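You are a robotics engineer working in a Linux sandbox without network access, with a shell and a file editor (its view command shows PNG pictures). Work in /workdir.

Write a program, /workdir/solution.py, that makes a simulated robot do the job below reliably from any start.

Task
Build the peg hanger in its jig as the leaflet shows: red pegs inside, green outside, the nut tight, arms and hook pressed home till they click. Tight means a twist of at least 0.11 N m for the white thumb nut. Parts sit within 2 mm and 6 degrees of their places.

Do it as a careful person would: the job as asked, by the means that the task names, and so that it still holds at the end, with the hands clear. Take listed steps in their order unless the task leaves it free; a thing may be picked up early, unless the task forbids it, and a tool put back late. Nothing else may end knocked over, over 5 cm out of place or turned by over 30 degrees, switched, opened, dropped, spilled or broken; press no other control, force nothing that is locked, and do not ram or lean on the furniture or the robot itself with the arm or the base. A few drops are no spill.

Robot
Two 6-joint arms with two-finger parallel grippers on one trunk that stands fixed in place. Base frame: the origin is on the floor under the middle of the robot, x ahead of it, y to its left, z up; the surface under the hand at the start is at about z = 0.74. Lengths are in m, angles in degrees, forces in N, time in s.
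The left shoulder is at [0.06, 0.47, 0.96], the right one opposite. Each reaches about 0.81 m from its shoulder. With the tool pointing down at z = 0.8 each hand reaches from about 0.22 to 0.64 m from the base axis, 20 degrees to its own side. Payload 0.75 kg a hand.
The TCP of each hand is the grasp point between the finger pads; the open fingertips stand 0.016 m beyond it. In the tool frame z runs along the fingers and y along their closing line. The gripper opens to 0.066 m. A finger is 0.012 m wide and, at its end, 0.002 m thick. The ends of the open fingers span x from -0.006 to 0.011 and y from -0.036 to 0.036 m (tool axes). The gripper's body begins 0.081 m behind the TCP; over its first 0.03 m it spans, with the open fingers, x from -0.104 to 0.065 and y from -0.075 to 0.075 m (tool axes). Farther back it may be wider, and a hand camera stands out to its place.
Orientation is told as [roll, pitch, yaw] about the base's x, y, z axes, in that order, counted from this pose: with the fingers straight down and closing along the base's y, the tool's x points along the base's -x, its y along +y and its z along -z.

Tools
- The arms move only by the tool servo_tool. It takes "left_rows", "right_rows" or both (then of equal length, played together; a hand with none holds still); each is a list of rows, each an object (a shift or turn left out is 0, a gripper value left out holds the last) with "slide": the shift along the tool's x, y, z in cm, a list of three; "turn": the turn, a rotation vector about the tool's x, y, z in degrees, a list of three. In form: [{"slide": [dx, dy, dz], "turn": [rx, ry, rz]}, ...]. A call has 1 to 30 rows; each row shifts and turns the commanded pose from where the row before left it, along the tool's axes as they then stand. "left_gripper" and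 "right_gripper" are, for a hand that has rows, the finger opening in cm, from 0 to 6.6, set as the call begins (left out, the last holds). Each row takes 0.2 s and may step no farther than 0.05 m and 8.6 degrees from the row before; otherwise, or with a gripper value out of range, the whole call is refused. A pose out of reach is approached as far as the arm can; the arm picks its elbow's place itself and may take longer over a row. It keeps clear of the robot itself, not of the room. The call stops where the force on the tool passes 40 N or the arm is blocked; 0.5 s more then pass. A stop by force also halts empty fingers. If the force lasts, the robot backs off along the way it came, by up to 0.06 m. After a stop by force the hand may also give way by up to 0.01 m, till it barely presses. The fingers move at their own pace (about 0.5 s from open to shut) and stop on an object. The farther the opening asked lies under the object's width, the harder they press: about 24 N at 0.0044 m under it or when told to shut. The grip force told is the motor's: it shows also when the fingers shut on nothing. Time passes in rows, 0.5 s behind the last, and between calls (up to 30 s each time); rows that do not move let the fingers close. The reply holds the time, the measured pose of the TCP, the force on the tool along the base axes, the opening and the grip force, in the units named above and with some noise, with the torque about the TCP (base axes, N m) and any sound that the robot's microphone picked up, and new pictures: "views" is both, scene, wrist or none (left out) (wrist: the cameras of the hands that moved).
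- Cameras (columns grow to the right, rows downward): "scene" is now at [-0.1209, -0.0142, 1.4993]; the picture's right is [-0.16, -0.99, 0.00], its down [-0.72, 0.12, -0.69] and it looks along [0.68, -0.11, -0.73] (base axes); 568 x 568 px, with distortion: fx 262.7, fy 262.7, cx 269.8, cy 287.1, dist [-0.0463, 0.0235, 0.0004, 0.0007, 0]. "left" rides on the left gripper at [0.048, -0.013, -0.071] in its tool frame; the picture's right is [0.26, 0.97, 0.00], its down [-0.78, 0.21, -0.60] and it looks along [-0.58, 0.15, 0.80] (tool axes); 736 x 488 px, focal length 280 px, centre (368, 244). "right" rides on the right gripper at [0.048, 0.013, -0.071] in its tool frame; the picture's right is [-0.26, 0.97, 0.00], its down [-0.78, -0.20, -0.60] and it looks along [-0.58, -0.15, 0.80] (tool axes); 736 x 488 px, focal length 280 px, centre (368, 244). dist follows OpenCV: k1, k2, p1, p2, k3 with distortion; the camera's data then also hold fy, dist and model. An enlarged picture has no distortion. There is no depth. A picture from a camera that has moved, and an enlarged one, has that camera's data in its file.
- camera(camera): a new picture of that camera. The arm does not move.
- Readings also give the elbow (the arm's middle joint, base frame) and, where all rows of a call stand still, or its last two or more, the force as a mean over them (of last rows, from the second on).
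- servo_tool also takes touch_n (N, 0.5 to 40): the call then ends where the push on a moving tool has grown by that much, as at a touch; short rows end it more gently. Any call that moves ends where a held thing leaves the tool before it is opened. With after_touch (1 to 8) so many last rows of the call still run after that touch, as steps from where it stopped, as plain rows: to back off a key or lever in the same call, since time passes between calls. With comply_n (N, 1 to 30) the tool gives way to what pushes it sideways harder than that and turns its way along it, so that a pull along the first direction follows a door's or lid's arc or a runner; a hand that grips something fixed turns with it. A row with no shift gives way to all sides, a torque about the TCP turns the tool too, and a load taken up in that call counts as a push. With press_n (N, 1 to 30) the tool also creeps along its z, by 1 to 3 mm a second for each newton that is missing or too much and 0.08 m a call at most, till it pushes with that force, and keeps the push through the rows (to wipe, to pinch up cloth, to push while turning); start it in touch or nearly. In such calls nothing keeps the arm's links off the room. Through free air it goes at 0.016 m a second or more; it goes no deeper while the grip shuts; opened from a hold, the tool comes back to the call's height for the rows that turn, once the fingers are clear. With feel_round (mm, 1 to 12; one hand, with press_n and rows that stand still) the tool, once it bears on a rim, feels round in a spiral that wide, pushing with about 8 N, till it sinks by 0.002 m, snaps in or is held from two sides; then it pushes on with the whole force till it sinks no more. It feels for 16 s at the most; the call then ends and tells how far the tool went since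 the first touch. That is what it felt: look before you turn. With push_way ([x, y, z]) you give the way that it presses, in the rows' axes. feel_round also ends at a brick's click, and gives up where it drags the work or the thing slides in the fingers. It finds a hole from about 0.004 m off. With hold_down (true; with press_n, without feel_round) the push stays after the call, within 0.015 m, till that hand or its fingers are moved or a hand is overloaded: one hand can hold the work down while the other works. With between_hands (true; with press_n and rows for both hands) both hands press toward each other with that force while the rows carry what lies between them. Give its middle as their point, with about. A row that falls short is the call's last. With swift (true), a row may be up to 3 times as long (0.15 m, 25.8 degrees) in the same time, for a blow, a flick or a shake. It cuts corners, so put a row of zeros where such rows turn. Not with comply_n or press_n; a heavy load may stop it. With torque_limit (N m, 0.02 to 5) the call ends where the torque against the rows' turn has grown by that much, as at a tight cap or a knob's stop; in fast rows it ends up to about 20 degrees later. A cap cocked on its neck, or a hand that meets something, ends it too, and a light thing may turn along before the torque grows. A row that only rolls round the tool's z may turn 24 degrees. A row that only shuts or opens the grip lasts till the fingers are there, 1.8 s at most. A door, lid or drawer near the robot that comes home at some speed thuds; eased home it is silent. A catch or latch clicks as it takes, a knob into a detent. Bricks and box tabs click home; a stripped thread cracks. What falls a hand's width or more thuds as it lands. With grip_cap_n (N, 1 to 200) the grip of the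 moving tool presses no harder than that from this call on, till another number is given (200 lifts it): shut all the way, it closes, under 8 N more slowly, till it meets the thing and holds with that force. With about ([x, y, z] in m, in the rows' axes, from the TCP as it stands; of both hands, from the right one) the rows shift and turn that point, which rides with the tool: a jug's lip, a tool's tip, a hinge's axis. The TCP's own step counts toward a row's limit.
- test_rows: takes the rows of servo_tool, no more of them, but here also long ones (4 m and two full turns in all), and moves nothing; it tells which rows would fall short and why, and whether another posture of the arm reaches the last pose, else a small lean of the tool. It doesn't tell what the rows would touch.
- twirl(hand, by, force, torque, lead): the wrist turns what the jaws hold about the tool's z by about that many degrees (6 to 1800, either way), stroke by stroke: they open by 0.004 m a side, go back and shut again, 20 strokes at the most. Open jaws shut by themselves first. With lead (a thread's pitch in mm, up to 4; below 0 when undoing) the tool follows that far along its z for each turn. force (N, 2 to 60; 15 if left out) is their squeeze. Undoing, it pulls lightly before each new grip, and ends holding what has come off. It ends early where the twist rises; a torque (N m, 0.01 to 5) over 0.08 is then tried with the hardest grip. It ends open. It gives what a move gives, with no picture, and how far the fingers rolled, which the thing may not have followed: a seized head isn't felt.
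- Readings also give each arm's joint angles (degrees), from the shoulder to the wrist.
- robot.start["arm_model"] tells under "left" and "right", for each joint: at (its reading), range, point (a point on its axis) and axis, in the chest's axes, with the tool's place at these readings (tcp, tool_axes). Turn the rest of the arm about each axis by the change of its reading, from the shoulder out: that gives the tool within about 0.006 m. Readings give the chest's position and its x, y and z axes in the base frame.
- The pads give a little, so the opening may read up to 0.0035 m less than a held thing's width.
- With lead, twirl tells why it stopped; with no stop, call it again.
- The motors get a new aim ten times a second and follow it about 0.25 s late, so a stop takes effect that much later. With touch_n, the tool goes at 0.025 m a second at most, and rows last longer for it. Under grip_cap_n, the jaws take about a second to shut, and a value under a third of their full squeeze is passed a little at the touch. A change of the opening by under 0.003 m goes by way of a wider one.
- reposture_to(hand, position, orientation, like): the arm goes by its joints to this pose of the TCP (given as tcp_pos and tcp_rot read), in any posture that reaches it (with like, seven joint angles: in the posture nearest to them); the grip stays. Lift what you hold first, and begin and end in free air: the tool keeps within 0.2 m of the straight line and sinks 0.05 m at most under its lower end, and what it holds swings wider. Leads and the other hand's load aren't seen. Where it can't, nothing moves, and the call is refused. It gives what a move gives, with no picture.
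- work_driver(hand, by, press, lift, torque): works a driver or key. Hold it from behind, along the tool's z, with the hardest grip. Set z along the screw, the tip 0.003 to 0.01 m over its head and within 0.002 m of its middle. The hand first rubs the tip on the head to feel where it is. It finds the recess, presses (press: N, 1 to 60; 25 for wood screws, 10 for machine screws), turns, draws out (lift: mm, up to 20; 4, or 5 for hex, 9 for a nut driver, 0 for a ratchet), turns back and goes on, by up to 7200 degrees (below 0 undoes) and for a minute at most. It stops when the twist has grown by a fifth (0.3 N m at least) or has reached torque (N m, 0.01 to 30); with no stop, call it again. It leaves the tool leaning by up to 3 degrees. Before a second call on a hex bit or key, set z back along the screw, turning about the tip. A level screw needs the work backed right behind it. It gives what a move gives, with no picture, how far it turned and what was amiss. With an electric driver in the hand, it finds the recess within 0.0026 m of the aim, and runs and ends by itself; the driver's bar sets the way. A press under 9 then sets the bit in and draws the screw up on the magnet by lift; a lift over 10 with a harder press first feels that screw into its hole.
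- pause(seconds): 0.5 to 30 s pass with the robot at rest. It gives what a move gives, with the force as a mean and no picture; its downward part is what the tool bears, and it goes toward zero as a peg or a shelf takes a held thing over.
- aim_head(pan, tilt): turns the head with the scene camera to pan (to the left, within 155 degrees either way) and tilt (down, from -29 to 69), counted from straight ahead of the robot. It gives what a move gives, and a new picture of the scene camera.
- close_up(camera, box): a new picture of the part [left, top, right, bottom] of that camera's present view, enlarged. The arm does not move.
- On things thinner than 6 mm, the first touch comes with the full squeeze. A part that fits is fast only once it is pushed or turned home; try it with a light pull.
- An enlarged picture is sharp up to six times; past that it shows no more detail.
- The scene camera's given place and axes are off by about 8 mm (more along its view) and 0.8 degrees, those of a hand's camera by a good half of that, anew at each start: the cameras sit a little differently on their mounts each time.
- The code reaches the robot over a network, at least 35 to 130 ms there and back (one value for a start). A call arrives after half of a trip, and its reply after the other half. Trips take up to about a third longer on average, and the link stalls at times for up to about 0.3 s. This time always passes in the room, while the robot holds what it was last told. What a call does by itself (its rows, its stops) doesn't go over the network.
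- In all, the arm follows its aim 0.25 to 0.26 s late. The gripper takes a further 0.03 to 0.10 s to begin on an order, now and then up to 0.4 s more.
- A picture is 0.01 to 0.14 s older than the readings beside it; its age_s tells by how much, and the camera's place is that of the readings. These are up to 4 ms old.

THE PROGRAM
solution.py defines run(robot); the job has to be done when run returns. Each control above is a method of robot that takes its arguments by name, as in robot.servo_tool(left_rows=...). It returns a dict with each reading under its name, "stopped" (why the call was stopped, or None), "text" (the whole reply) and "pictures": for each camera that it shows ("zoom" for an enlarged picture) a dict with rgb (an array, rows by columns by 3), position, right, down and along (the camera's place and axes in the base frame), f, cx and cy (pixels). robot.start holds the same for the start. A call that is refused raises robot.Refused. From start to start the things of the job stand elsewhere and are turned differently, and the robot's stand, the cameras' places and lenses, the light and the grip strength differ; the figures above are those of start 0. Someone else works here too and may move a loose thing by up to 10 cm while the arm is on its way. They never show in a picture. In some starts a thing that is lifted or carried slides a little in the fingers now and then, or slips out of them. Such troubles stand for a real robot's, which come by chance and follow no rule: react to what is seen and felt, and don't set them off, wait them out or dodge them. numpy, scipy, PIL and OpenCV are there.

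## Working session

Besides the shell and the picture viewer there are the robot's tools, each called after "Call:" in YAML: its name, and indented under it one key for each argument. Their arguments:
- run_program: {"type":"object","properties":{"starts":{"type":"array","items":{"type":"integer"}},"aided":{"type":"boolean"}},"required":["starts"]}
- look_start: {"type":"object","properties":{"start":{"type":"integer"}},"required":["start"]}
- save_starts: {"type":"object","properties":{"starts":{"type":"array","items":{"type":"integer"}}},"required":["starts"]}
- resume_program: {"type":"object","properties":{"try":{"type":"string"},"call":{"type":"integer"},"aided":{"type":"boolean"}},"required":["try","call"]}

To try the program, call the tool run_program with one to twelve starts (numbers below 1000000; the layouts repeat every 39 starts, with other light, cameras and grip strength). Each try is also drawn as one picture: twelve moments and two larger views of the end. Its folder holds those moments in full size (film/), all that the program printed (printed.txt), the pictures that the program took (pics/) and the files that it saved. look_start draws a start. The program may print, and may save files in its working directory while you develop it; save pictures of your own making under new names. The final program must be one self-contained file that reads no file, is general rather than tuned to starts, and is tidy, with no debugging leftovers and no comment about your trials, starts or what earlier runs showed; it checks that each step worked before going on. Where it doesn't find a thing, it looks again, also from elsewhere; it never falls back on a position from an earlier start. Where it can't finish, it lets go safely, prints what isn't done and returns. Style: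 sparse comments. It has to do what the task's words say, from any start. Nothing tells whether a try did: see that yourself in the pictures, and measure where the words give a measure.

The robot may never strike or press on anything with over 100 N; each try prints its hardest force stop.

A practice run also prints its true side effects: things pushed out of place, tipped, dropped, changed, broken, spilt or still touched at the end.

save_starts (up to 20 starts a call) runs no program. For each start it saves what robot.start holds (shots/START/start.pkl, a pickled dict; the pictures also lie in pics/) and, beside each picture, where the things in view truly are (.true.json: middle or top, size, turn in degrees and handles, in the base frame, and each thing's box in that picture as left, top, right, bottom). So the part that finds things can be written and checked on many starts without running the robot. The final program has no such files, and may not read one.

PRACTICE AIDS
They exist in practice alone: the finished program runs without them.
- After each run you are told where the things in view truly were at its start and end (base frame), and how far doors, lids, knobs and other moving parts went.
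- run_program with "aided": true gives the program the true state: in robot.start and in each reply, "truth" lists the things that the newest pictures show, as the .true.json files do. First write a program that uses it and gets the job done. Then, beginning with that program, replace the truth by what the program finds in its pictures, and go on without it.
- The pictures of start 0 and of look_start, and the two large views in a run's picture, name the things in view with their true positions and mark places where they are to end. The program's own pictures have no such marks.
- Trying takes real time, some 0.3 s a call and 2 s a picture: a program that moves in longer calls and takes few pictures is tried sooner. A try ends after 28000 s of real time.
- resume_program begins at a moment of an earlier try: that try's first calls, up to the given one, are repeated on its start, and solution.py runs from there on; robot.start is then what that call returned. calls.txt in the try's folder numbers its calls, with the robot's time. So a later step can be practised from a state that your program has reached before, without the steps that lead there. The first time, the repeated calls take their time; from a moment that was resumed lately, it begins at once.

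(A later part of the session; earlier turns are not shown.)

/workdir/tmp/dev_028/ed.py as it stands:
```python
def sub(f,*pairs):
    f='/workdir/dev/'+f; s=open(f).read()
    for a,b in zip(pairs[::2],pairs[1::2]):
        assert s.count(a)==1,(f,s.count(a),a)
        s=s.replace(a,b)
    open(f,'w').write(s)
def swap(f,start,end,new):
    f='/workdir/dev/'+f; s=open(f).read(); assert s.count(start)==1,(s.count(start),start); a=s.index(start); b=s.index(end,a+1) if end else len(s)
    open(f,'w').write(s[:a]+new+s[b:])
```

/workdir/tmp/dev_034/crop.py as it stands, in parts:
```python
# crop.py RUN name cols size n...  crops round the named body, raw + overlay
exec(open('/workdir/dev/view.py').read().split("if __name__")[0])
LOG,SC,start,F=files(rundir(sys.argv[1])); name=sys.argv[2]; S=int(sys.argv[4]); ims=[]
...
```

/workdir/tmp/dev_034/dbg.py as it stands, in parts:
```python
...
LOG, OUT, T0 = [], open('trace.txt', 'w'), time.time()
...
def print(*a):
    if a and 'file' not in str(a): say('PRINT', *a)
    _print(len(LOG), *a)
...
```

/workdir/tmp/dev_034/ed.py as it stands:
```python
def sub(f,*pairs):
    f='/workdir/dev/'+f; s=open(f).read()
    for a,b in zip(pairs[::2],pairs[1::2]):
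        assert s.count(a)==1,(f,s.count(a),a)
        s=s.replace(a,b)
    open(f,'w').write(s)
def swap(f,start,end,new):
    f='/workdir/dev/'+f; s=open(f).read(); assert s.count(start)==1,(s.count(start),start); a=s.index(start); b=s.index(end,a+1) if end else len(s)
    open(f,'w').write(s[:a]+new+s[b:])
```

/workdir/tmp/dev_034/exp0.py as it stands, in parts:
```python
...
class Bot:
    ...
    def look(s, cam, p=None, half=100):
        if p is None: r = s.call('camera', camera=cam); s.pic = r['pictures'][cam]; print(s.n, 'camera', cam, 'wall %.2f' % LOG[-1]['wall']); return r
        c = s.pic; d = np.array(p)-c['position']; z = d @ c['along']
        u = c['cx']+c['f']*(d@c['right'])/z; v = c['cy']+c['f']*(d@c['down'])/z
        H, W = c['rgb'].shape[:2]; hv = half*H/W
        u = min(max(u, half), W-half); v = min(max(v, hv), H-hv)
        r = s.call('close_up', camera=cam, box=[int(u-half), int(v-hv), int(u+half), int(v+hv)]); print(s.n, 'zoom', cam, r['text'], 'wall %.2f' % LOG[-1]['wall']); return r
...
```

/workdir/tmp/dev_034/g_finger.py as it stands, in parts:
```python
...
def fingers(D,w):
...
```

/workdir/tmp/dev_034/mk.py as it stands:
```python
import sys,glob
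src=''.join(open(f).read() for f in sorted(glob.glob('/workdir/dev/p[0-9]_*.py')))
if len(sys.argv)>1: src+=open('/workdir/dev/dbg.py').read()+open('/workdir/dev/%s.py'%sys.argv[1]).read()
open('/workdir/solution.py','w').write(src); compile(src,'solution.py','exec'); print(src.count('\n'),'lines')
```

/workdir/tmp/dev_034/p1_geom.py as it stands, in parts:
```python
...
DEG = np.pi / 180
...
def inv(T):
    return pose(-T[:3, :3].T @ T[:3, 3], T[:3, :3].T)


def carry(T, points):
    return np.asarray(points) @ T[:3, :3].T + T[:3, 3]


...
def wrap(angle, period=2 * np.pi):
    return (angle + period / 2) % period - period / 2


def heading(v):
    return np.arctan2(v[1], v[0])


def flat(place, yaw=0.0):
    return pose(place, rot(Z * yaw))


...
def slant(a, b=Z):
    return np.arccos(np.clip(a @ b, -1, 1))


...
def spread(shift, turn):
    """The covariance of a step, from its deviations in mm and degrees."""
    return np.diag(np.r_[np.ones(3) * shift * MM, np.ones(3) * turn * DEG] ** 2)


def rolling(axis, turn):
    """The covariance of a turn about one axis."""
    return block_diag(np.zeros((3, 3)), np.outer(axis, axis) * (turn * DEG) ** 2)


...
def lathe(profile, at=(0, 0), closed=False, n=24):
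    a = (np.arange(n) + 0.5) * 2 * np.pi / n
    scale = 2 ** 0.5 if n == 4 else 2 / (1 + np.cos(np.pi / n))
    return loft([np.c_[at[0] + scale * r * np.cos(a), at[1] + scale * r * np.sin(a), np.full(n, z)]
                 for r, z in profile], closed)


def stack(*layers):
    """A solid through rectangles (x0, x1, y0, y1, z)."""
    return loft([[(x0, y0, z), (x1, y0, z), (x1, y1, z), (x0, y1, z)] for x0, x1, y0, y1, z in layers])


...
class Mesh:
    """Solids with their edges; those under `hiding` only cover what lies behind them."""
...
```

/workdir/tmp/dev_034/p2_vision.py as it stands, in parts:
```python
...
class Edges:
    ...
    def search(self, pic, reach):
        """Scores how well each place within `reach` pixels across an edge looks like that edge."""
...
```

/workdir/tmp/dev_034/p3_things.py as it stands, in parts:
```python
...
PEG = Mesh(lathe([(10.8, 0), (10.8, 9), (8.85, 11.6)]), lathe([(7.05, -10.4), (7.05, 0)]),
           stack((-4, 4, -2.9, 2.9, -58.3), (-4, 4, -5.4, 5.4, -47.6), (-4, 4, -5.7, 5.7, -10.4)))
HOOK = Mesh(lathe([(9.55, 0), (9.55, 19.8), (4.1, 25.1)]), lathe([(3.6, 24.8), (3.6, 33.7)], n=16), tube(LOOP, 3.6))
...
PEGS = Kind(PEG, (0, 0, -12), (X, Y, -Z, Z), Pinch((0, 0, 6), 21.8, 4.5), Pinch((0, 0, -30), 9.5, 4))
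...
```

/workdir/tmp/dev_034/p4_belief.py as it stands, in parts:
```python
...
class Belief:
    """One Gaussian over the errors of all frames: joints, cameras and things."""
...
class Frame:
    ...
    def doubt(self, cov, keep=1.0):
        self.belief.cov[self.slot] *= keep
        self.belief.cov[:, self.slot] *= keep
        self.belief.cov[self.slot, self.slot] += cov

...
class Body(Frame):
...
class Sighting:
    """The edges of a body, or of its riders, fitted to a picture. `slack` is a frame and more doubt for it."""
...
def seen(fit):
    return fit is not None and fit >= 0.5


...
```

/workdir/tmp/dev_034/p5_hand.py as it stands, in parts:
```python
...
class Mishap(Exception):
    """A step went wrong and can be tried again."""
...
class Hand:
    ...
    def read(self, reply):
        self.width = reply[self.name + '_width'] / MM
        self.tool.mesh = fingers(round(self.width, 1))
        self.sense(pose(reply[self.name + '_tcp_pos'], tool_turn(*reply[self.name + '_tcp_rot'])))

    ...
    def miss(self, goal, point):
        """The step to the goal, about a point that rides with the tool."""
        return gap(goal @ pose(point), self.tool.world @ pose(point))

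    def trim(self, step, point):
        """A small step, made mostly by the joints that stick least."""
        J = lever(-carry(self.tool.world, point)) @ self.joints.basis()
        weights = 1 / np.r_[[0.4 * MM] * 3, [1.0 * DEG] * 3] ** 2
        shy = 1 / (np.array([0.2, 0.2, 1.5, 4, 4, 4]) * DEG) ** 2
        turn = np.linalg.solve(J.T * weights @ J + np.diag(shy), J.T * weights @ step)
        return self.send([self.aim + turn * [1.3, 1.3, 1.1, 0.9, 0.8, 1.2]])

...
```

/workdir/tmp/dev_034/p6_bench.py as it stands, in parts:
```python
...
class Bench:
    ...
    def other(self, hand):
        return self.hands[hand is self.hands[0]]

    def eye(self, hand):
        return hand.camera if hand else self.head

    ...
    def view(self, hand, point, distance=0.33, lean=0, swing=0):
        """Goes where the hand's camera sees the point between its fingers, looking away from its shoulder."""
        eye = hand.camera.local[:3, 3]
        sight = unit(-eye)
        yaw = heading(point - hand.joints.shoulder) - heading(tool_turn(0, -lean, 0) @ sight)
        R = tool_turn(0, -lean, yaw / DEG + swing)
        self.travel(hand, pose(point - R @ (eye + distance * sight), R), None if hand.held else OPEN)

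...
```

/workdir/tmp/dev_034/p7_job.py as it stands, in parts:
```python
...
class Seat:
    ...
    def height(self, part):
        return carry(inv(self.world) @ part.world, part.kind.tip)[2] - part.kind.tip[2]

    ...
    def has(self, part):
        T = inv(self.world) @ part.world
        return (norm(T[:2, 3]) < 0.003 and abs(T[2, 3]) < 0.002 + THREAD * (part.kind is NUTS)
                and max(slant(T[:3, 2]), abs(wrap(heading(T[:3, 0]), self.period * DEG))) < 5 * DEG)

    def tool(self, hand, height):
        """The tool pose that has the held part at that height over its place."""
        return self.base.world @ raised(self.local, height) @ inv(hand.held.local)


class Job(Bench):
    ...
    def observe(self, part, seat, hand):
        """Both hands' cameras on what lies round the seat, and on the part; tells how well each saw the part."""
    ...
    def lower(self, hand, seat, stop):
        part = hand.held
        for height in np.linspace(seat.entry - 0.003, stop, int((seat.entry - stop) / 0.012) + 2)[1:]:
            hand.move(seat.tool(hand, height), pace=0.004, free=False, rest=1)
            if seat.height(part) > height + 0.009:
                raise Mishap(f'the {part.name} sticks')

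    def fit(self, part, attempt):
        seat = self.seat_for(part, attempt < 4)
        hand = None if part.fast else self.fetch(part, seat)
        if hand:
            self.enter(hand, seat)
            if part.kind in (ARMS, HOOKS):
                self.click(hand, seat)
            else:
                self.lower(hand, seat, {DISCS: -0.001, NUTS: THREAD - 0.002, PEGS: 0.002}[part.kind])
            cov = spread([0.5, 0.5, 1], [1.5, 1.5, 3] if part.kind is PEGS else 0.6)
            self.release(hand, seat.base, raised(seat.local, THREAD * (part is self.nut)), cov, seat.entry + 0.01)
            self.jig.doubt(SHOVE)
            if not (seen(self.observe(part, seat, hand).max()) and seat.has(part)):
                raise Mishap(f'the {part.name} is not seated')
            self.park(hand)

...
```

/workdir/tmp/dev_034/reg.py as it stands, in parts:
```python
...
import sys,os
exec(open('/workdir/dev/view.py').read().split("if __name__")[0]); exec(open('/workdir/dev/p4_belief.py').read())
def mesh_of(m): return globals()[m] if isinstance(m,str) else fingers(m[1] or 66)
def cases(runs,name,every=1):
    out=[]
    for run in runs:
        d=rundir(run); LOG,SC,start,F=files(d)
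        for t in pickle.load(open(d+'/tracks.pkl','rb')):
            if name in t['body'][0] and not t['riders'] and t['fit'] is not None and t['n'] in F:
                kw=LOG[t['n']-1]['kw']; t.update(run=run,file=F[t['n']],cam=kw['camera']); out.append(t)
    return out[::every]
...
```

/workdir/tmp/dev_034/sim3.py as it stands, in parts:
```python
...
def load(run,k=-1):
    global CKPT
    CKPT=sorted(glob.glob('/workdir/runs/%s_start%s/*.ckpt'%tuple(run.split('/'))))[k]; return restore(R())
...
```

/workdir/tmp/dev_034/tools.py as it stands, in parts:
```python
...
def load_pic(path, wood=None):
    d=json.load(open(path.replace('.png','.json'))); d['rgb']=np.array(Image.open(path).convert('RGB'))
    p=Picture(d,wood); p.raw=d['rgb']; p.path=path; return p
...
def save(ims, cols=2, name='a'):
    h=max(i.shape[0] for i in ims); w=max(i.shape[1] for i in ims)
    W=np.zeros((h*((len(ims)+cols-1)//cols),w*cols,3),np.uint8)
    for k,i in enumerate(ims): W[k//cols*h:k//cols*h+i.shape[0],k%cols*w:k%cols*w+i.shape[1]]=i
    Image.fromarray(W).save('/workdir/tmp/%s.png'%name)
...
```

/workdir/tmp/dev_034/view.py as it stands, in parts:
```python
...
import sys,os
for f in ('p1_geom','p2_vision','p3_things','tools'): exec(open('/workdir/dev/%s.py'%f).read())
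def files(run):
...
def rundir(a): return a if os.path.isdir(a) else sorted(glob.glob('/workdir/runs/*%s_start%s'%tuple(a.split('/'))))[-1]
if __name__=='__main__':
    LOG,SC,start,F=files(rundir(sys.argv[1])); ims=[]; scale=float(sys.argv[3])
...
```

```bash
cd /workdir/dev; cat an14.py; echo ------; cat an15.py; grep "see .*green peg" ../runs/034_start248/trace.txt | awk '$1>=685' | cut -c1-100 | awk '$1<695 || $1>712' | head -70
```

```text
import sys,glob,re,numpy as np
rows={}
for t in sorted(sum([glob.glob('/workdir/runs/%s_start*/trace.txt'%r) for r in sys.argv[1:]],[])):
    L=open(t).read().splitlines()
    for i,l in enumerate(L):
        if '>> LOWER' in l:
            k=i+1; last=None
            while k<len(L) and ('REL' in L[k] or ((' move ' in L[k] or ' trim ' in L[k] or ' push ' in L[k]))) :
                if 'REL' in L[k]: last=L[k]
                k+=1
            after=next((m for m in L[k:k+40] if 'REL' in m),None)
            if last is None: continue
            name=re.search(r'REL (.*) tip',last).group(1).split()[-1]
            v=[float(x) for x in re.findall(r'-?\d+\.\d*',last.split('tip')[1])]
            rows.setdefault(name,[]).append((t.split('/')[-2],last.split()[0],v))
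for name,r in rows.items():
    h=np.array([x[2][2] for x in r]); print(name,len(r),'height pct',np.percentile(h,[0,10,50,75,90,97,100]).round(1),'offset',np.percentile([np.hypot(*x[2][:2]) for x in r],[50,90,100]).round(1), 'yaw',np.percentile([abs(x[2][5]) for x in r],[50,90,100]).round(1))
    print([(x[0][3:],x[1],x[2][:3]) for x in r if x[2][2]>np.percentile(h,93)])
------
import sys,glob,re,numpy as np
num=lambda s:[float(x) for x in re.findall(r'-?\d+\.\d*',s)]
R=[]
for t in sorted(sum([glob.glob('/workdir/runs/%s_start*/trace.txt'%r) for r in sys.argv[1:]],[])):
    L=open(t).read().splitlines()
    est=[num(l.split('peg')[1]) for l in L if ' est ' in l and 'peg' in l]; hub=[num(l.split('hub')[1]) for l in L if ' est hub' in l][0]
    if hub[4]>5: continue
    est=np.array(est)
    for i,l in enumerate(L):
        if 'PLAN' in l and 'peg' in l: lean=float(l.split()[-1])
        if '>> LOWER' in l:
            k=i+1; last=None
            while k<len(L) and ('REL' in L[k] or ' move ' in L[k] or ' trim ' in L[k] or ' push ' in L[k] or 'settle' in L[k]):
                if 'REL' in L[k]: last=L[k]; 
                if ' at ' in L[k] and last is None or ' at ' in L[k] and k+1<len(L) and 'REL' in L[k+1]: at=num(L[k].split(' at ')[1])[:3]; F=num(L[k].split(' F ')[1])[:3]
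                k+=1
            if last is None or 'peg' not in last: continue
            v=num(last.split('tip')[1])
            if v[2]>12: continue
            e=est[np.hypot(*(est[:,:2]-at[:2]).T).argmin()]
            R.append((v[2],np.hypot(*v[:2]),lean,(e[3]-hub[3]+90)%180-90,v[5]))
R=np.array(R); print(len(R),'yaw sd',R[:,3].std().round(2),'pct',np.percentile(abs(R[:,3]),[50,90,97,100]).round(1))
for k,name,edges in ((0,'height',[-1,1.5,2.5,4,5.5,7,12]),(1,'offset',[0,.8,1.4,2,2.6,5]),(2,'lean',[0,3,10,20,30,60])):
    print(name,[(a,b,int(m.sum()),round(float(np.sqrt((R[m,3]**2).mean())),1),round(float(abs(R[m,3]).max()),1)) for a,b in zip(edges,edges[1:]) for m in [(R[:,k]>=a)&(R[:,k]<b)] if m.any()])
 686    see right green peg 1.0 [-0.  -0.4  0.2] mm [ 0.  -0.1  0.1] deg 
 691    see right green peg 0.96 [0.1 0.  1.4] mm [  3.6  26.9 -13.3] deg TRIED [0.71, 0.77, 0.96]
 694    see right green peg 0.95 [ 0.  -0.2  0.3] mm [ 0.2 -0.1  0. ] deg 
 713    see right green peg 0.95 [-0.3  0.5 -0.6] mm [ 1.6  1.1 -0.2] deg 
 714    see left green peg 0.97 [ 0.  -0.2 -0.2] mm [ 0.3 -0.9  0.1] deg 
 718    see scene green peg 0.97 [-0.3 -0.5  0.5] mm [-0.  0.  0.] deg 
 720    see right green peg 0.96 [ 0.2 -0.4 -0.9] mm [-0.1 -0.1  0.2] deg 
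 722    see right green peg 1.0 [-0.2  0.   0. ] mm [-0.1 -0.1  0.1] deg 
 726    see right green peg 0.93 [0.2 0.2 0.8] mm [-0.6  2.  -2. ] deg 
 730    see right green peg 0.94 [-0.  -0.1  0.1] mm [ 0.4 -0.5  0.3] deg 
 731    see left green peg 0.98 [-0.1  0.3  0.2] mm [ 0.1 -0.6  0.4] deg 
 733    see right green peg 0.98 [-0.  -0.   0.1] mm [ 0.1 -0.2  0.1] deg 
 734    see left green peg 0.96 [-0.   0.1  0.2] mm [ 0.1 -0.4  0.3] deg 
 738    see right green peg 0.96 [ 0.  -0.   0.1] mm [-0.   0.1  0.1] deg 
 739    see left green peg 0.98 [-0.1 -0.5  0.3] mm [ 0.1 -0.2  0. ] deg 
 747    see right green peg 1.0 [-0.2  0.3 -0.3] mm [-0.2 -0.4 -1.6] deg 
 748    see left green peg 0.99 [-0.2 -0.  -0.1] mm [ 0.6 -1.5  0.7] deg 
 752    see scene green peg 0.96 [ 0.1  0.4 -0.4] mm [0.1 0.4 0.3] deg 
 754    see right green peg 0.97 [-0.3  0.  -0.7] mm [-0.1 -0.2  0.2] deg 
 756    see right green peg 0.97 [-0.  -0.3  0.1] mm [-0.1 -0.1  0.2] deg 
 760    see right green peg 0.98 [-0.   0.   0.4] mm [-0.4  0.8 -3. ] deg 
 764    see right green peg 0.91 [ 0. -0.  0.] mm [-0.1  0.1 -0.1] deg 
 765    see left green peg 0.98 [-0.5 -0.6  0.8] mm [-0.1  0.6  0.3] deg 
 767    see right green peg 0.89 [ 0.   0.  -0.1] mm [-0.2 -0.  -0. ] deg 
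 768    see left green peg 0.99 [-0.1 -0.2  0.3] mm [0.1 0.1 0.1] deg 
 771    see right green peg 0.92 [ 0.   0.  -0.1] mm [-0.1  0.1 -0. ] deg 
 772    see left green peg 0.95 [ 0.  0. -0.] mm [-0. -0. -0.] deg 
 780    see right green peg 0.89 [-0.   1.  -1.1] mm [ 0.4 -0.6  0.4] deg 
 781    see left green peg 0.98 [ 0.1 -0.7  0.2] mm [0.6 0.9 0.6] deg 
 813    see scene green peg 0.84 [0.1 0.  0.1] mm [0.  0.1 0. ] deg 
 813    see scene green peg 0.99 [ 0.1 -0.1  0.1] mm [ 0.1 -0.   0.1] deg 
 813    see scene green peg 0.92 [ 0.2 -0.1 -0.1] mm [-0.1 -0.1  0.1] deg 
 813    see scene green peg 0.93 [ 0.1 -0.   0.1] mm [ 0.  -0.   0.1] deg 
 814    see scene green peg 0.88 [0.  0.1 0.1] mm [ 0.   0.1 -0. ] deg 
 814    see scene green peg 0.99 [ 0. -0.  0.] mm [0.  0.  0.1] deg 
 814    see scene green peg 0.97 [-0. -0.  0.] mm [-0.   0.   0.1] deg 
 814    see scene green peg 0.93 [-0. -0. -0.] mm [-0.  0.  0.] deg 
```

```bash
cd /workdir/dev; python3 view.py 034/248 2 1 705 714 713 812
```

```text
(no output)
```

View /workdir/tmp/a.png

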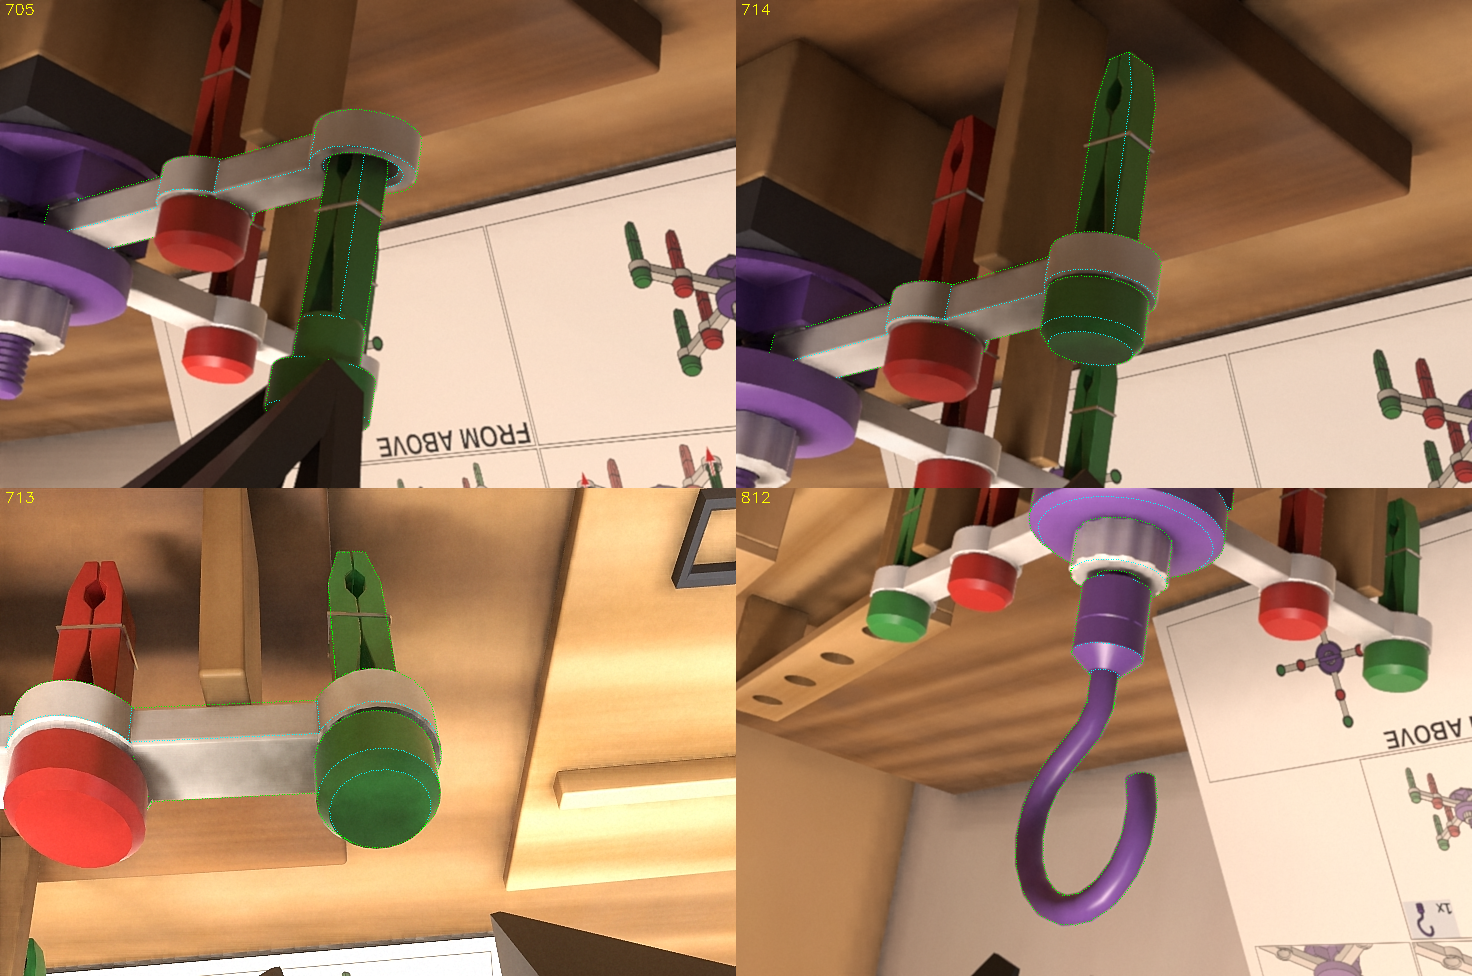

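```bash
cd /workdir/dev; cat > an16.py <<'EOF'
import sys,os,re
for f in ('p1_geom','p2_vision','p3_things','p4_belief'): exec(open('/workdir/dev/%s.py'%f).read())
exec(open('/workdir/dev/view.py').read().split("if __name__")[0].replace("for f in ('p1_geom','p2_vision','p3_things','tools')","for f in ('tools',)"))
# true yaw error (deg, relative to hub), order: red0..3, green0..3
def rel(hub,*v): v=np.array(v,float); v=(v+90-hub+90)%180-90; return np.r_[v[::2],v[1::2]]
TRUE={118:rel(1.5,-86,-95,-87,-88,-89,91,-90,-88),120:rel(-1.75,89,-91,90,-93,90,-90,-92,-92),164:rel(.25,-89,-89,-92,-91,90,92,92,91),273:rel(-.5,-90,-90,90,-90,-90,-89,89,-90),
331:rel(.25,-90,-90,92,-90,90,-90,91,89),197:rel(2,-88,-87,-88,-88,93,91,-87,-88),243:rel(-.25,-90,-91,90,-90,-91,-91,-89,91),248:rel(.75,90,-89,-89,-94,91,91,-91,90),167:rel(-1,-90,-92,-91,-91,90,88,-90,-90),323:rel(-2.25,-91,-92,-93,-92,89,-92,88,-92),163:rel(-.75,-90,-90,91,-91,-92,89,-90,89)}
def mesh(m): return globals()[m] if isinstance(m,str) else fingers(m[1] or 66)
def refit(pic,t,turn,start=0):
    B=Belief(); room=Frame(B,None,np.eye(4),spread(0,0)); cam=Frame(B,None,np.eye(4),spread(0,0))
    T=t['after']@flat((0,0,0),start*DEG); n,m,_,c=t['body']
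    body=Body(n,mesh(m),c,room,T,spread(1,1.5)+rolling(T[:3,2],turn))
    others=[Body(n,mesh(m),c,room,U,spread(0,0)) for n,m,U,c in t['others']]
    s=Sighting(pic,cam,body,others); 
    if s.fit is None: return np.nan,np.nan,0
    P=np.linalg.inv(s.information+np.linalg.inv(body.belief.cov[body.slot,body.slot]+1e-12*np.eye(6))); a=np.r_[0,0,0,T[:3,2]]
    return start+s.step@a/DEG, np.sqrt(a@P@a)/DEG, s.fit
def cases(s):
    run='/workdir/runs/034_start%d'%s; LOG,SC,start,F=files(run); TR=pickle.load(open(run+'/tracks.pkl','rb'))
    L=open(run+'/trace.txt').read().splitlines(); k=0
    for i,l in enumerate(L):
        if re.search('>> FIT (red|green)',l):
            j=next(j for j in range(i,len(L)) if '>> LOWER' in L[j]); g=next(j for j in range(j,len(L)) if ' grip ' in L[j]); n=int(L[g].split()[0])
            ts=[t for t in TR if n<t['n']<=n+3 and 'peg' in t['body'][0] and t['body'][0] in l][-2:]
            out=[]
            for t in ts:
                arm=[u for u in TR if u['n']==t['n'] and u['body'][0]=='arm'][-1]; R=inv(arm['after'])@t['after']
                out.append((load_pic(F[t['n']],t['wood']),t,wrap(heading(R[:3,0]),np.pi/2)/DEG))
            yield k,out; k+=1
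if __name__=='__main__':
    rows=[]
    for s in TRUE:
        for k,out in cases(s):
            r=[TRUE[s][k]]
            for pic,t,y in out: d,sd,fit=refit(pic,t,8); r+=[y,y+d,sd]
            rows.append([s,k]+r)
            if abs(r[0])>2.4 or max(abs(r[2]),abs(r[5]))>4: print(s,k,np.array(r))
    R=np.array(rows); np.save('/workdir/tmp/an16.npy',R)
    for name,c in (('own',3),('watch',6)): print(name,'run err',np.std(R[:,c]-R[:,2]).round(2),'refit err mean/sd',np.nanmean(R[:,c+1]-R[:,2]).round(2),np.nanstd(R[:,c+1]-R[:,2]).round(2),'sd pct',np.nanpercentile(R[:,c+2],[10,50,90]))
    for k in range(8): m=R[:,1]==k; print(k,'true',R[m,2].mean().round(1),R[m,2].std().round(1),'own',(R[m,4]-R[m,2]).mean().round(1),(R[m,4]-R[m,2]).std().round(1),R[m,5].mean().round(1),'watch',(R[m,7]-R[m,2]).mean().round(1),(R[m,7]-R[m,2]).std().round(1),R[m,8].mean().round(1))
EOF
export OMP_NUM_THREADS=1 OPENBLAS_NUM_THREADS=1; time python3 an16.py
```

```text
118 0 [ 2.5  -2.89 -4.6   1.65  0.71  1.92  0.68]
118 1 [ 1.5   2.4  -4.94  1.68  1.03  0.61  0.65]
118 2 [-0.5   2.26  5.53  1.59 -0.74 -1.81  0.66]
118 4 [-6.5  -0.1  -1.51  1.52 -4.09 -6.11  0.73]
118 6 [-0.5  -2.58 -5.85  1.67 -1.62 -1.04  0.91]
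120 1 [ 1.75 -2.21 -5.94  1.64 -0.58 -0.15  0.68]
120 5 [-1.25 -4.33 -7.82  1.65 -1.74 -0.63  0.8 ]
164 0 [ 0.75 -0.9   5.98  1.66  0.22  0.46  0.78]
164 3 [1.75 2.72 5.35 1.52 2.16 1.08 0.84]
164 7 [ 0.75 -0.67 -5.25  1.66  0.02  0.18  0.63]
273 1 [ 0.5  -0.63 -5.37  1.66  0.57  0.87  0.69]
273 3 [-0.5  -0.94 -4.79  1.5  -0.1   0.45  0.71]
331 0 [-0.25 -2.32 -7.02  1.65 -1.13 -0.77  0.7 ]
331 1 [ 1.75 -2.45 -5.98  1.71 -0.12  0.3   0.61]
331 3 [ 0.75 -1.87 -4.28  1.61  0.15  1.14  0.7 ]
197 0 [ 0.   -1.77 -7.47  1.63 -0.51 -0.04  0.73]
197 4 [ 1.   -2.85 -5.04  1.75 -0.01  1.1   0.72]
243 0 [ 0.25  3.38  7.46  1.66  0.57 -0.68  0.78]
243 7 [ 1.25 -1.88 -5.27  1.67  0.76  1.55  0.66]
248 3 [-1.75 -0.4   4.59  1.57 -0.1  -0.05  0.83]
248 5 [-4.75  1.27  1.08  0.83  0.23 -4.72  0.73]
167 2 [ 1.    2.24  4.77  1.73 -0.9  -1.72  0.67]
167 7 [1.   1.25 6.07 1.6  1.   1.11 0.67]
323 0 [ 1.25 -3.14 -5.87  1.65 -0.46  0.55  0.71]
323 7 [ 0.25 -2.25 -5.66  1.64  0.29  0.95  0.69]
163 1 [ 1.75  0.78 -4.43  1.75  0.45  0.55  0.79]
163 2 [-1.25  0.28 -1.89  1.66 -3.44 -4.39  0.69]
163 3 [ 0.75 -0.69  7.42  1.59  0.99  1.66  0.78]
163 4 [ 0.75 -2.52 -6.24  1.59 -0.29  0.64  0.75]
163 7 [-0.25  1.56  7.17  1.81  0.54  0.33  0.7 ]
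own run err 1.94 refit err mean/sd -0.83 3.8 sd pct [0.77 1.52 1.72]
watch run err 1.12 refit err mean/sd -0.42 1.09 sd pct [0.62 0.72 0.8 ]
0 true 0.6 0.8 own -1.7 4.8 1.3 watch -0.5 0.4 0.7
1 true 0.4 1.2 own -2.3 4.1 1.3 watch -1.3 0.8 0.7
2 true 0.2 0.9 own 0.4 3.0 1.6 watch -2.2 0.7 0.7
3 true 0.2 1.1 own -0.5 4.1 1.5 watch 0.7 0.6 0.8
4 true -0.4 2.0 own -1.0 3.1 1.2 watch 0.1 0.2 0.7
5 true -0.6 1.4 own 0.1 2.7 0.9 watch 0.4 0.4 0.8
6 true 0.2 1.0 own -1.2 2.7 1.6 watch -1.1 0.6 0.7
7 true 0.2 0.7 own -0.5 4.5 1.6 watch 0.4 0.4 0.7
real	0m23.064s
user	0m22.671s
sys	0m0.345s
```

```bash
cd /workdir/dev; cat > an17.py <<'EOF'
exec(open('/workdir/dev/an16.py').read().split("if __name__")[0])
def peg(x,y0,y1,y2,z1=-47.6):
    return Mesh(lathe([(10.8, 0), (10.8, 9), (8.85, 11.6)]), lathe([(7.05, -10.4), (7.05, 0)]), stack((-x, x, -y2, y2, -58.3), (-x, x, -y1, y1, z1), (-x, x, -y0, y0, -10.4)))
def one(s):
    global PEG
    res=[]
    for k,out in cases(s):
        row=[]
        for v in VAR:
            PEG=peg(*v); r=[]
            for pic,t,y in out: d,sd,fit=refit(pic,t,8); r+=[y+d-TRUE[s][k],fit]
            row.append(r)
        res.append(row)
    return res
VAR=eval(sys.argv[1])
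from multiprocessing import Pool
with Pool(2) as P: R=np.array(P.map(one,list(TRUE)))
for i,v in enumerate(VAR):
    r=R[:,:,i]; print(v,'own rms %.1f fit %.3f'%(np.sqrt(np.nanmean(r[...,0]**2)),r[...,1].mean()),'watch rms %.2f fit %.3f'%(np.sqrt(np.nanmean(r[...,2]**2)),r[...,3].mean()),np.nanmean(r[...,2],0).round(1))
EOF
export OMP_NUM_THREADS=1 OPENBLAS_NUM_THREADS=1; time python3 an17.py "[(4,5.7,5.4,2.9),(4,5.9,5.6,3.1),(4,6.1,5.8,3.2),(3.8,5.9,5.6,3.1),(4.2,5.9,5.6,3.1),(4,6,5.4,2.9),(4,5.7,5.7,2.9),(4.2,5.7,5.4,2.9)]"
```

```text
Traceback (most recent call last):
  File "/workdir/dev/an17.py", line 1, in <module>
    exec(open('/workdir/dev/an16.py').read().split("if __name__")[0])
    ~~~~^^^^^^^^^^^^^^^^^^^^^^^^^^^^^^^^^^^^^^^^^^^^^^^^^^^^^^^^^^^^^
  File "<string>", line 3
    exec(open('/workdir/dev/view.py').read().split("
                                                   ^
SyntaxError: unterminated string literal (detected at line 3)

real	0m0.036s
user	0m0.031s
sys	0m0.005s
```

```bash
cd /workdir/dev; sed -i '1s/.*/exec(open("\/workdir\/dev\/an16.py").read().rsplit("if __name__",1)[0])/' an17.py
export OMP_NUM_THREADS=1 OPENBLAS_NUM_THREADS=1; time python3 an17.py "[(4,5.7,5.4,2.9),(4,5.9,5.6,3.1),(4,6.1,5.8,3.2),(3.8,5.9,5.6,3.1),(4.2,5.9,5.6,3.1),(4,6,5.4,2.9),(4,5.7,5.7,2.9),(4.2,5.7,5.4,2.9)]"
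```

```text
(4, 5.7, 5.4, 2.9) own rms 3.9 fit 0.965 watch rms 1.17 fit 0.958 [-0.5 -1.3 -2.2  0.7  0.1  0.4 -1.1  0.4]
(4, 5.9, 5.6, 3.1) own rms 3.9 fit 0.966 watch rms 1.43 fit 0.956 [ 1.   0.3 -1.   2.   1.5  1.9  0.1  1.4]
(4, 6.1, 5.8, 3.2) own rms 4.0 fit 0.962 watch rms 2.75 fit 0.956 [2.6 2.5 0.3 3.3 3.1 3.5 1.3 2.5]
(3.8, 5.9, 5.6, 3.1) own rms 4.0 fit 0.967 watch rms 1.43 fit 0.959 [ 1.1  0.4 -0.6  1.3  2.1  2.   0.3  1.1]
(4.2, 5.9, 5.6, 3.1) own rms 4.0 fit 0.962 watch rms 3.81 fit 0.954 [ 2.2  4.  -1.4  3.3  2.6  1.7  0.5  1.9]
(4, 6, 5.4, 2.9) own rms 4.0 fit 0.966 watch rms 1.41 fit 0.957 [ 0.7 -0.5 -1.4  1.6  1.   1.5  0.2  1. ]
(4, 5.7, 5.7, 2.9) own rms 4.1 fit 0.964 watch rms 1.57 fit 0.957 [ 0.8  0.9 -1.1  1.9  1.3  1.8 -0.   1.3]
(4.2, 5.7, 5.4, 2.9) own rms 4.1 fit 0.966 watch rms 1.94 fit 0.956 [-0.8 -0.5 -2.8  1.4 -0.3 -0.1 -0.5  0.5]
real	0m55.100s
user	1m39.926s
sys	0m0.570s
```

```bash
cd /workdir/dev; python3 - <<'EOF'
from ed import *
sub('p3_things.py',"(-4, 4, -5.4, 5.4, -47.6), (-4, 4, -5.7, 5.7, -10.4)","(-4, 4, -5.45, 5.45, -47.6), (-4, 4, -5.8, 5.8, -10.4)")
sub('p7_job.py',"""                and max(slant(T[:3, 2]), abs(wrap(heading(T[:3, 0]), self.period * DEG))) < 5 * DEG)""",
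"""                and slant(T[:3, 2]) < 5 * DEG and abs(wrap(heading(T[:3, 0]), self.period * DEG)) < 4 * DEG)""",
"""            if not (seen(self.observe(part, seat, hand).max()) and seat.has(part)):
                raise Mishap(f'the {part.name} is not seated')
""","""            if not self.seated(part, seat, hand):
                raise Mishap(f'the {part.name} is not seated')
""",
"""    def fit(self, part, attempt):
""","""    def seated(self, part, seat, hand):
        \"\"\"Checks a part that was let go. A peg's turn shows best to the other hand, which sees it cornerwise.\"\"\"
        shown = seen(self.observe(part, seat, hand).max())
        if shown and part.kind is PEGS:
            part.doubt(spread(0.5, 1) + rolling(Z, 8))
            self.look(self.other(hand), [part])
        return shown and seat.has(part)

    def fit(self, part, attempt):
""")
EOF
f=../runs/034_start241/trace.txt; grep -n "PRINT\|>> HUNT\|SPOT" $f | cut -c1-200; awk '$1>=725 && $1<=775' $f | grep -v "see .* \(arm\|red peg\|cover\|thumb\|hub\)" | cut -c1-170 | sed -n '/>> LOWER/,$p' | head -50
```

```text
499: 303 PRINT Trying again: the cover disc slipped out.
665: 391 PRINT Trying again: the thumb nut is not where it was.
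715: 401 >> HUNT thumb nut 
716: 402 SPOT thumb nut None 0.95 [263.7  84.5 748.3] up [ 0.5 -0.  10. ] [0.5, 0.95, 0.83, 0.48, None, None, None, None, None, None, None, None, None, None, None, None, None, None, None, None] 0.9
718: 404 SPOT thumb nut left 0.97 [262.7  84.8 748. ] up [-0.  -0.3 10. ] [0.51, 0.97, 0.3, None, None, None, None, None, None, None, None] 0.4
1306: 760 PRINT Trying again: the green peg is not seated.
 751 >> LOWER right  
 752 right move  at [543.  -33.4 906.6] err [-1.1  0.   1.2] mm [-0.2  0.   0. ] deg w 20.5 F [-7.5 -6.5  0. ] Tz 0.03 
 752 REL green peg tip [-1.1 -0.2 45.6] turn [-0.2  0.   0. ]
 753 right move  at [544.5 -32.  900.7] err [0.1 1.4 5.9] mm [ 0.3 -0.5 -0. ] deg w 20.5 F [0.8 1.6 1.6] Tz -0.03 
 753 REL green peg tip [ 1.   1.8 39.8] turn [ 0.3 -0.5 -0. ]
 754 right move  at [543.7 -32.5 887.4] err [-1.   0.9  3.2] mm [ 0.  -0.3  0.3] deg w 20.5 F [-3.2 -2.   2.2] Tz 0.01 
 754 REL green peg tip [-0.5  1.  26.4] turn [ 0.  -0.3  0.3]
 755 right move  at [544.5 -32.  879.5] err [-0.5  1.4  5.8] mm [ 0.2 -0.5  0.3] deg w 20.5 F [1.  0.7 1.6] Tz 0.02 
 755 REL green peg tip [ 0.3  1.7 18.5] turn [ 0.2 -0.5  0.3]
 756 right move  at [544.8 -31.8 868.6] err [-0.5  1.7  5.6] mm [ 0.2 -0.6  0.3] deg w 20.5 F [0.6 1.4 1.4] Tz 0.06 
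 756 REL green peg tip [0.5 2.1 7.7] turn [ 0.2 -0.6  0.3]
 757 right grip  at [545.  -31.7 867.6]  w 31.4 F [0.8 1.  2. ] Tz -0.10 
 758 right move  at [544.9 -31.8 916.7] err [-0.1 -0.1 -0.9] mm [-0.2 -0.2  0.1] deg w 31.4 F [ 0.8  0.1 -3.4] Tz -0.00 
 759    see right green peg 0.97 [-0.1  0.8 -0.2] mm [ 2.   5.6 -1.8] deg 
 760    see left green peg 0.92 [ 0.2 -0.3 -0.1] mm [-0.1  0.9 -0.5] deg 
 760 PRINT Trying again: the green peg is not seated.
 760 CKPT c0760
 760 >> WITHDRAW
 761 left move  at [ 387.4  135.1 1012.8] err [-0.3  0.6  1.2] mm [-0.3 -0.2  0.4] deg w 66.0 F [ 0.  -0.1 -2.7] Tz 0.06 
 762 right move  at [543.9 -31.4 996.6] err [-1.2  0.1  3.1] mm [ 0.2 -0.3  0.2] deg w 31.4 F [-4.8 -3.8 -1.7] Tz 0.05 
 762 >> REVIEW
 763 left move  at [ 340.7  498.3 1007.9] err [ 0.5  0.2 -2.1] mm [ 0.  -0.3  0.2] deg w 66.0 F [3.9 0.4 0.7] Tz 0.06 
 764 right move  at [ 338.8 -496.4 1010.4] err [-1.4  1.9  0.4] mm [-0.  -0.7  0.3] deg w 31.4 F [3.8 0.3 1.2] Tz 0.01 
 765    see scene rack 1.0 [-0.  0.  0.] mm [-0.  0.  0.] deg 
 765    see scene green peg 0.97 [-0.1  0.  -0. ] mm [-0.   0.1  0.1] deg 
 765    see scene green peg 0.97 [-0.  0. -0.] mm [-0.   0.1  0.1] deg 
 766    see scene jig 0.92 [ 0.1 -0.1  0.1] mm [-0. -0. -0.] deg 
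 766    see scene green peg 0.84 [ 0.1 -0.1 -0.1] mm [ 0.1 -0.   0. ] deg 
 766    see scene green peg 0.97 [ 0.  -0.2 -0. ] mm [0.1 0.4 0.4] deg 
 766 CKPT c0766
 766 >> FIT green peg 
 766 >> FIND hook
 767    see scene hook 1.0 [-0. -0. -0.] mm [ 0. -0. -0.] deg 
 767 >> FIND green peg
 768    see scene green peg 0.94 [-0.  -0.1 -0. ] mm [0.  0.2 0.2] deg 
 768 PLAN green peg Carry 3.4 right at [549.7 -29.2 842.9] w 21.8 pick lean 32 yaw 51 goal [549.3 -29.3 842.2] yaw -0 lean 33
 768 >> PICK green peg 
 769 right move  at [546.  -31.  915.2] err [-0.6  1.9  3.1] mm [ 0.2 -0.2  0.4] deg w 65.5 F [-6.9 -5.6 -0.3] Tz 0.02 
 769 >> SEIZE green peg right   
 770    see right green peg 0.97 [ 0.1 -0.4 -0.5] mm [-0.1  0.3 -0.1] deg 
 771 right move  at [547.1 -31.4 883.6] err [0.5 1.5 1.4] mm [ 0.3 -0.   0.5] deg w 35.5 F [1.1 0.9 2.4] Tz 0.03 
 772    see right green peg 0.98 [ 0.  -0.3  0. ] mm [-0.   0.2 -0.1] deg 
 773 right move  at [546.3 -33.5 863.3] err [-0.3 -0.6  1.1] mm [-0.   0.1  0.1] deg w 35.5 F [0.5 1.1 1.4] Tz -0.05 
 773 right settle True at [546.3 -33.5 863.3] err [-0.4 -0.6  1.1] mm [-0.   0.1  0.1] deg w 35.5 F [0.5 1.1 1.4] Tz -0.05 
 774 right grip  at [547.2 -33.7 861.6]  w 20.4 F [2.6 1.5 3.8] Tz -0.05 
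 775 right move  at [545.9 -34.3 925.7] err [-1.3 -0.6 -3.9] mm [-0.   0.4 -0.3] deg w 20.4 F [-0.4 -0.9 -3.3] Tz -0.01 
```

```bash
cd /workdir; for r in 020 022 026 028 034; do for f in runs/${r}_start*/trace.txt; do grep -H "PRINT" $f | sed 's/runs\///; s/\/trace.txt//' | cut -c1-110; done; done; echo; for r in 020 022 026 028 034; do for f in runs/${r}_start*/trace.txt; do grep -H "TRIED" $f | grep "see \(left\|right\)" | awk -F'deg' '{print $1}' | python3 -c "
import sys,re
for l in sys.stdin:
    v=[float(x) for x in re.findall(r'-?\d+\.\d*',l.split('[',1)[1])]
    if len(v)==6 and (sum(a*a for a in v[3:])**.5>8): print(l.strip().replace('runs/','').replace('/trace.txt','')[:110])
"; done; done
```

```text
020_start16: 316 PRINT Trying again: the cover disc is not where it was.
020_start18: 496 PRINT Trying again: the place for the thumb nut is not where it was.
020_start18: 563 PRINT Trying again: the place for the red peg is not where it was.
020_start18: 662 PRINT Trying again: the red peg is not seated.
020_start18: 681 PRINT Trying again: the place for the red peg is not where it was.
020_start18: 750 PRINT Trying again: the place for the red peg is not where it was.
020_start18: 819 PRINT Trying again: the place for the red peg is not where it was.
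020_start18: 837 PRINT Trying again: the place for the red peg is not where it was.
020_start18: 849 PRINT Trying again: the place for the red peg is not where it was.
020_start18: 856 PRINT Stopped there is no room to lay the red peg down
020_start19: 696 PRINT Trying again: the green peg sticks.
020_start41: 726 PRINT Trying again: the green peg is not seated.
022_start47: 620 PRINT Trying again: the red peg slipped out.
022_start52: 365 PRINT Trying again: the thumb nut is not where it was.
022_start57: 798 PRINT Trying again: there is no way to grip the hook.
022_start57: 800 PRINT Trying again: there is no way to grip the hook.
022_start57: 802 PRINT Trying again: there is no way to grip the hook.
022_start57: 804 PRINT Trying again: there is no way to grip the hook.
022_start57: 806 PRINT Trying again: there is no way to grip the hook.
022_start57: 808 PRINT Trying again: there is no way to grip the hook.
022_start57: 810 PRINT Trying again: there is no way to grip the hook.
022_start57: 812 PRINT Trying again: there is no way to grip the hook.
022_start57: 814 PRINT Trying again: there is no way to grip the hook.
022_start57: 816 PRINT Trying again: there is no way to grip the hook.
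022_start57: 816 PRINT Stopped the hook fails again and again
028_start117: 739 PRINT Trying again: turned on purpose.
028_start118: 604 PRINT Trying again: turned on purpose.
028_start119: 560 PRINT Trying again: turned on purpose.
028_start120:  18 PRINT Stopped the left camera does not show its fingers
028_start90:  56 PRINT Trying again: the hook slipped out.
028_start90: 611 PRINT Trying again: turned on purpose.
028_start91: 602 PRINT Trying again: turned on purpose.
028_start92: 558 PRINT Trying again: turned on purpose.
028_start93: 540 PRINT Trying again: turned on purpose.
028_start94: 713 PRINT Trying again: turned on purpose.
028_start95: 660 PRINT Trying again: turned on purpose.
028_start96: 636 PRINT Trying again: turned on purpose.
028_start97: 676 PRINT Trying again: turned on purpose.
034_start167: 209 PRINT Trying again: the arm has slid in the fingers.
034_start241: 303 PRINT Trying again: the cover disc slipped out.
034_start241: 391 PRINT Trying again: the thumb nut is not where it was.
034_start241: 760 PRINT Trying again: the green peg is not seated.

020_start16: 666    see right red peg 0.83 [-0.2  0.3  0.8] mm [-3.2 -5.7  6. ]
020_start16: 667    see left red peg 0.95 [ 0.4  0.2 -0.4] mm [ 0.2  9.6 -0.9]
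020_start18: 521    see right cover disc 0.77 [3.6 1.8 0.2] mm [ 2.4 -9.1  6.2]
020_start18: 522    see left hub 0.91 [-0.5  0.2  1.8] mm [ 1.3 -7.6  3.3]
020_start18: 530    see right hub 0.99 [-3.1  3.   3.2] mm [ 3.3 -9.3  2.8]
020_start18: 553    see right red peg 1.0 [-0.5  1.7 -1.7] mm [-8.1 -2.7  2.2]
020_start18: 563    see left red peg 0.96 [ 0.6 -1.9  0.9] mm [-7.9  4.6 -5.2]
020_start18: 596    see right arm 0.88 [1.3 1.7 1.1] mm [9.3 6.  1. ]
020_start18: 634    see right red peg 1.0 [-0.3  1.8 -1.8] mm [-7.9 -2.2  2.7]
020_start18: 646    see left red peg 0.92 [-0.8 -0.4  0.4] mm [-5.   3.8 -5.2]
020_start18: 848    see right red peg 0.77 [-0.7  0.1  7. ] mm [-9.1  2.   0.3]
020_start18: 849    see left red peg 0.96 [-1.4  2.3 -3.9] mm [  6.5   1.1 -10. ]
020_start19: 616    see left red peg 0.89 [0.1 0.1 0.2] mm [-4.1 23.  -6.7]
022_start18: 703    see right green peg 0.97 [ 0.3 -0.3  0.9] mm [ 3.4 22.6 -8.7]
022_start58: 622    see right red peg 0.67 [0.  0.3 0.1] mm [-5.3 -5.5  8.2]
022_start58: 626    see left red peg 0.94 [ 0.3 -0.5  1.3] mm [-6.9 10.1 -3.1]
026_start78: 178    see right hub 0.84 [ 2.8  4.3 -2.1] mm [-7.9  1.6  2.8]
034_start118: 153    see right arm 0.72 [-0.2 -1.   2.5] mm [13.1 -1.5 -0. ]
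034_start167: 208    see right arm 0.92 [-0.5  2.7 -2.8] mm [25.4 -5.4 -5.2]
034_start248: 691    see right green peg 0.96 [0.1 0.  1.4] mm [  3.6  26.9 -13.3]
```

```bash
cd /workdir/dev; python3 - <<'EOF'
from ed import *
sub('p7_job.py',"part.doubt(spread(0.5, 1) + rolling(Z, 8))","part.doubt(spread(0.5, 2) + rolling(Z, 8))",
"""                raise Mishap(f'the {part.name} sticks')
""","""                raise Mishap(f'the {part.name} sticks')
        tip = carry(part.local, part.kind.tip)
        for _ in range(2):
            if seat.height(part) > stop + 0.0025:
                hand.trim(0.7 * hand.miss(seat.tool(hand, stop), tip), tip)
""")
EOF
python3 mk.py e0
```

```text
2029 lines
```

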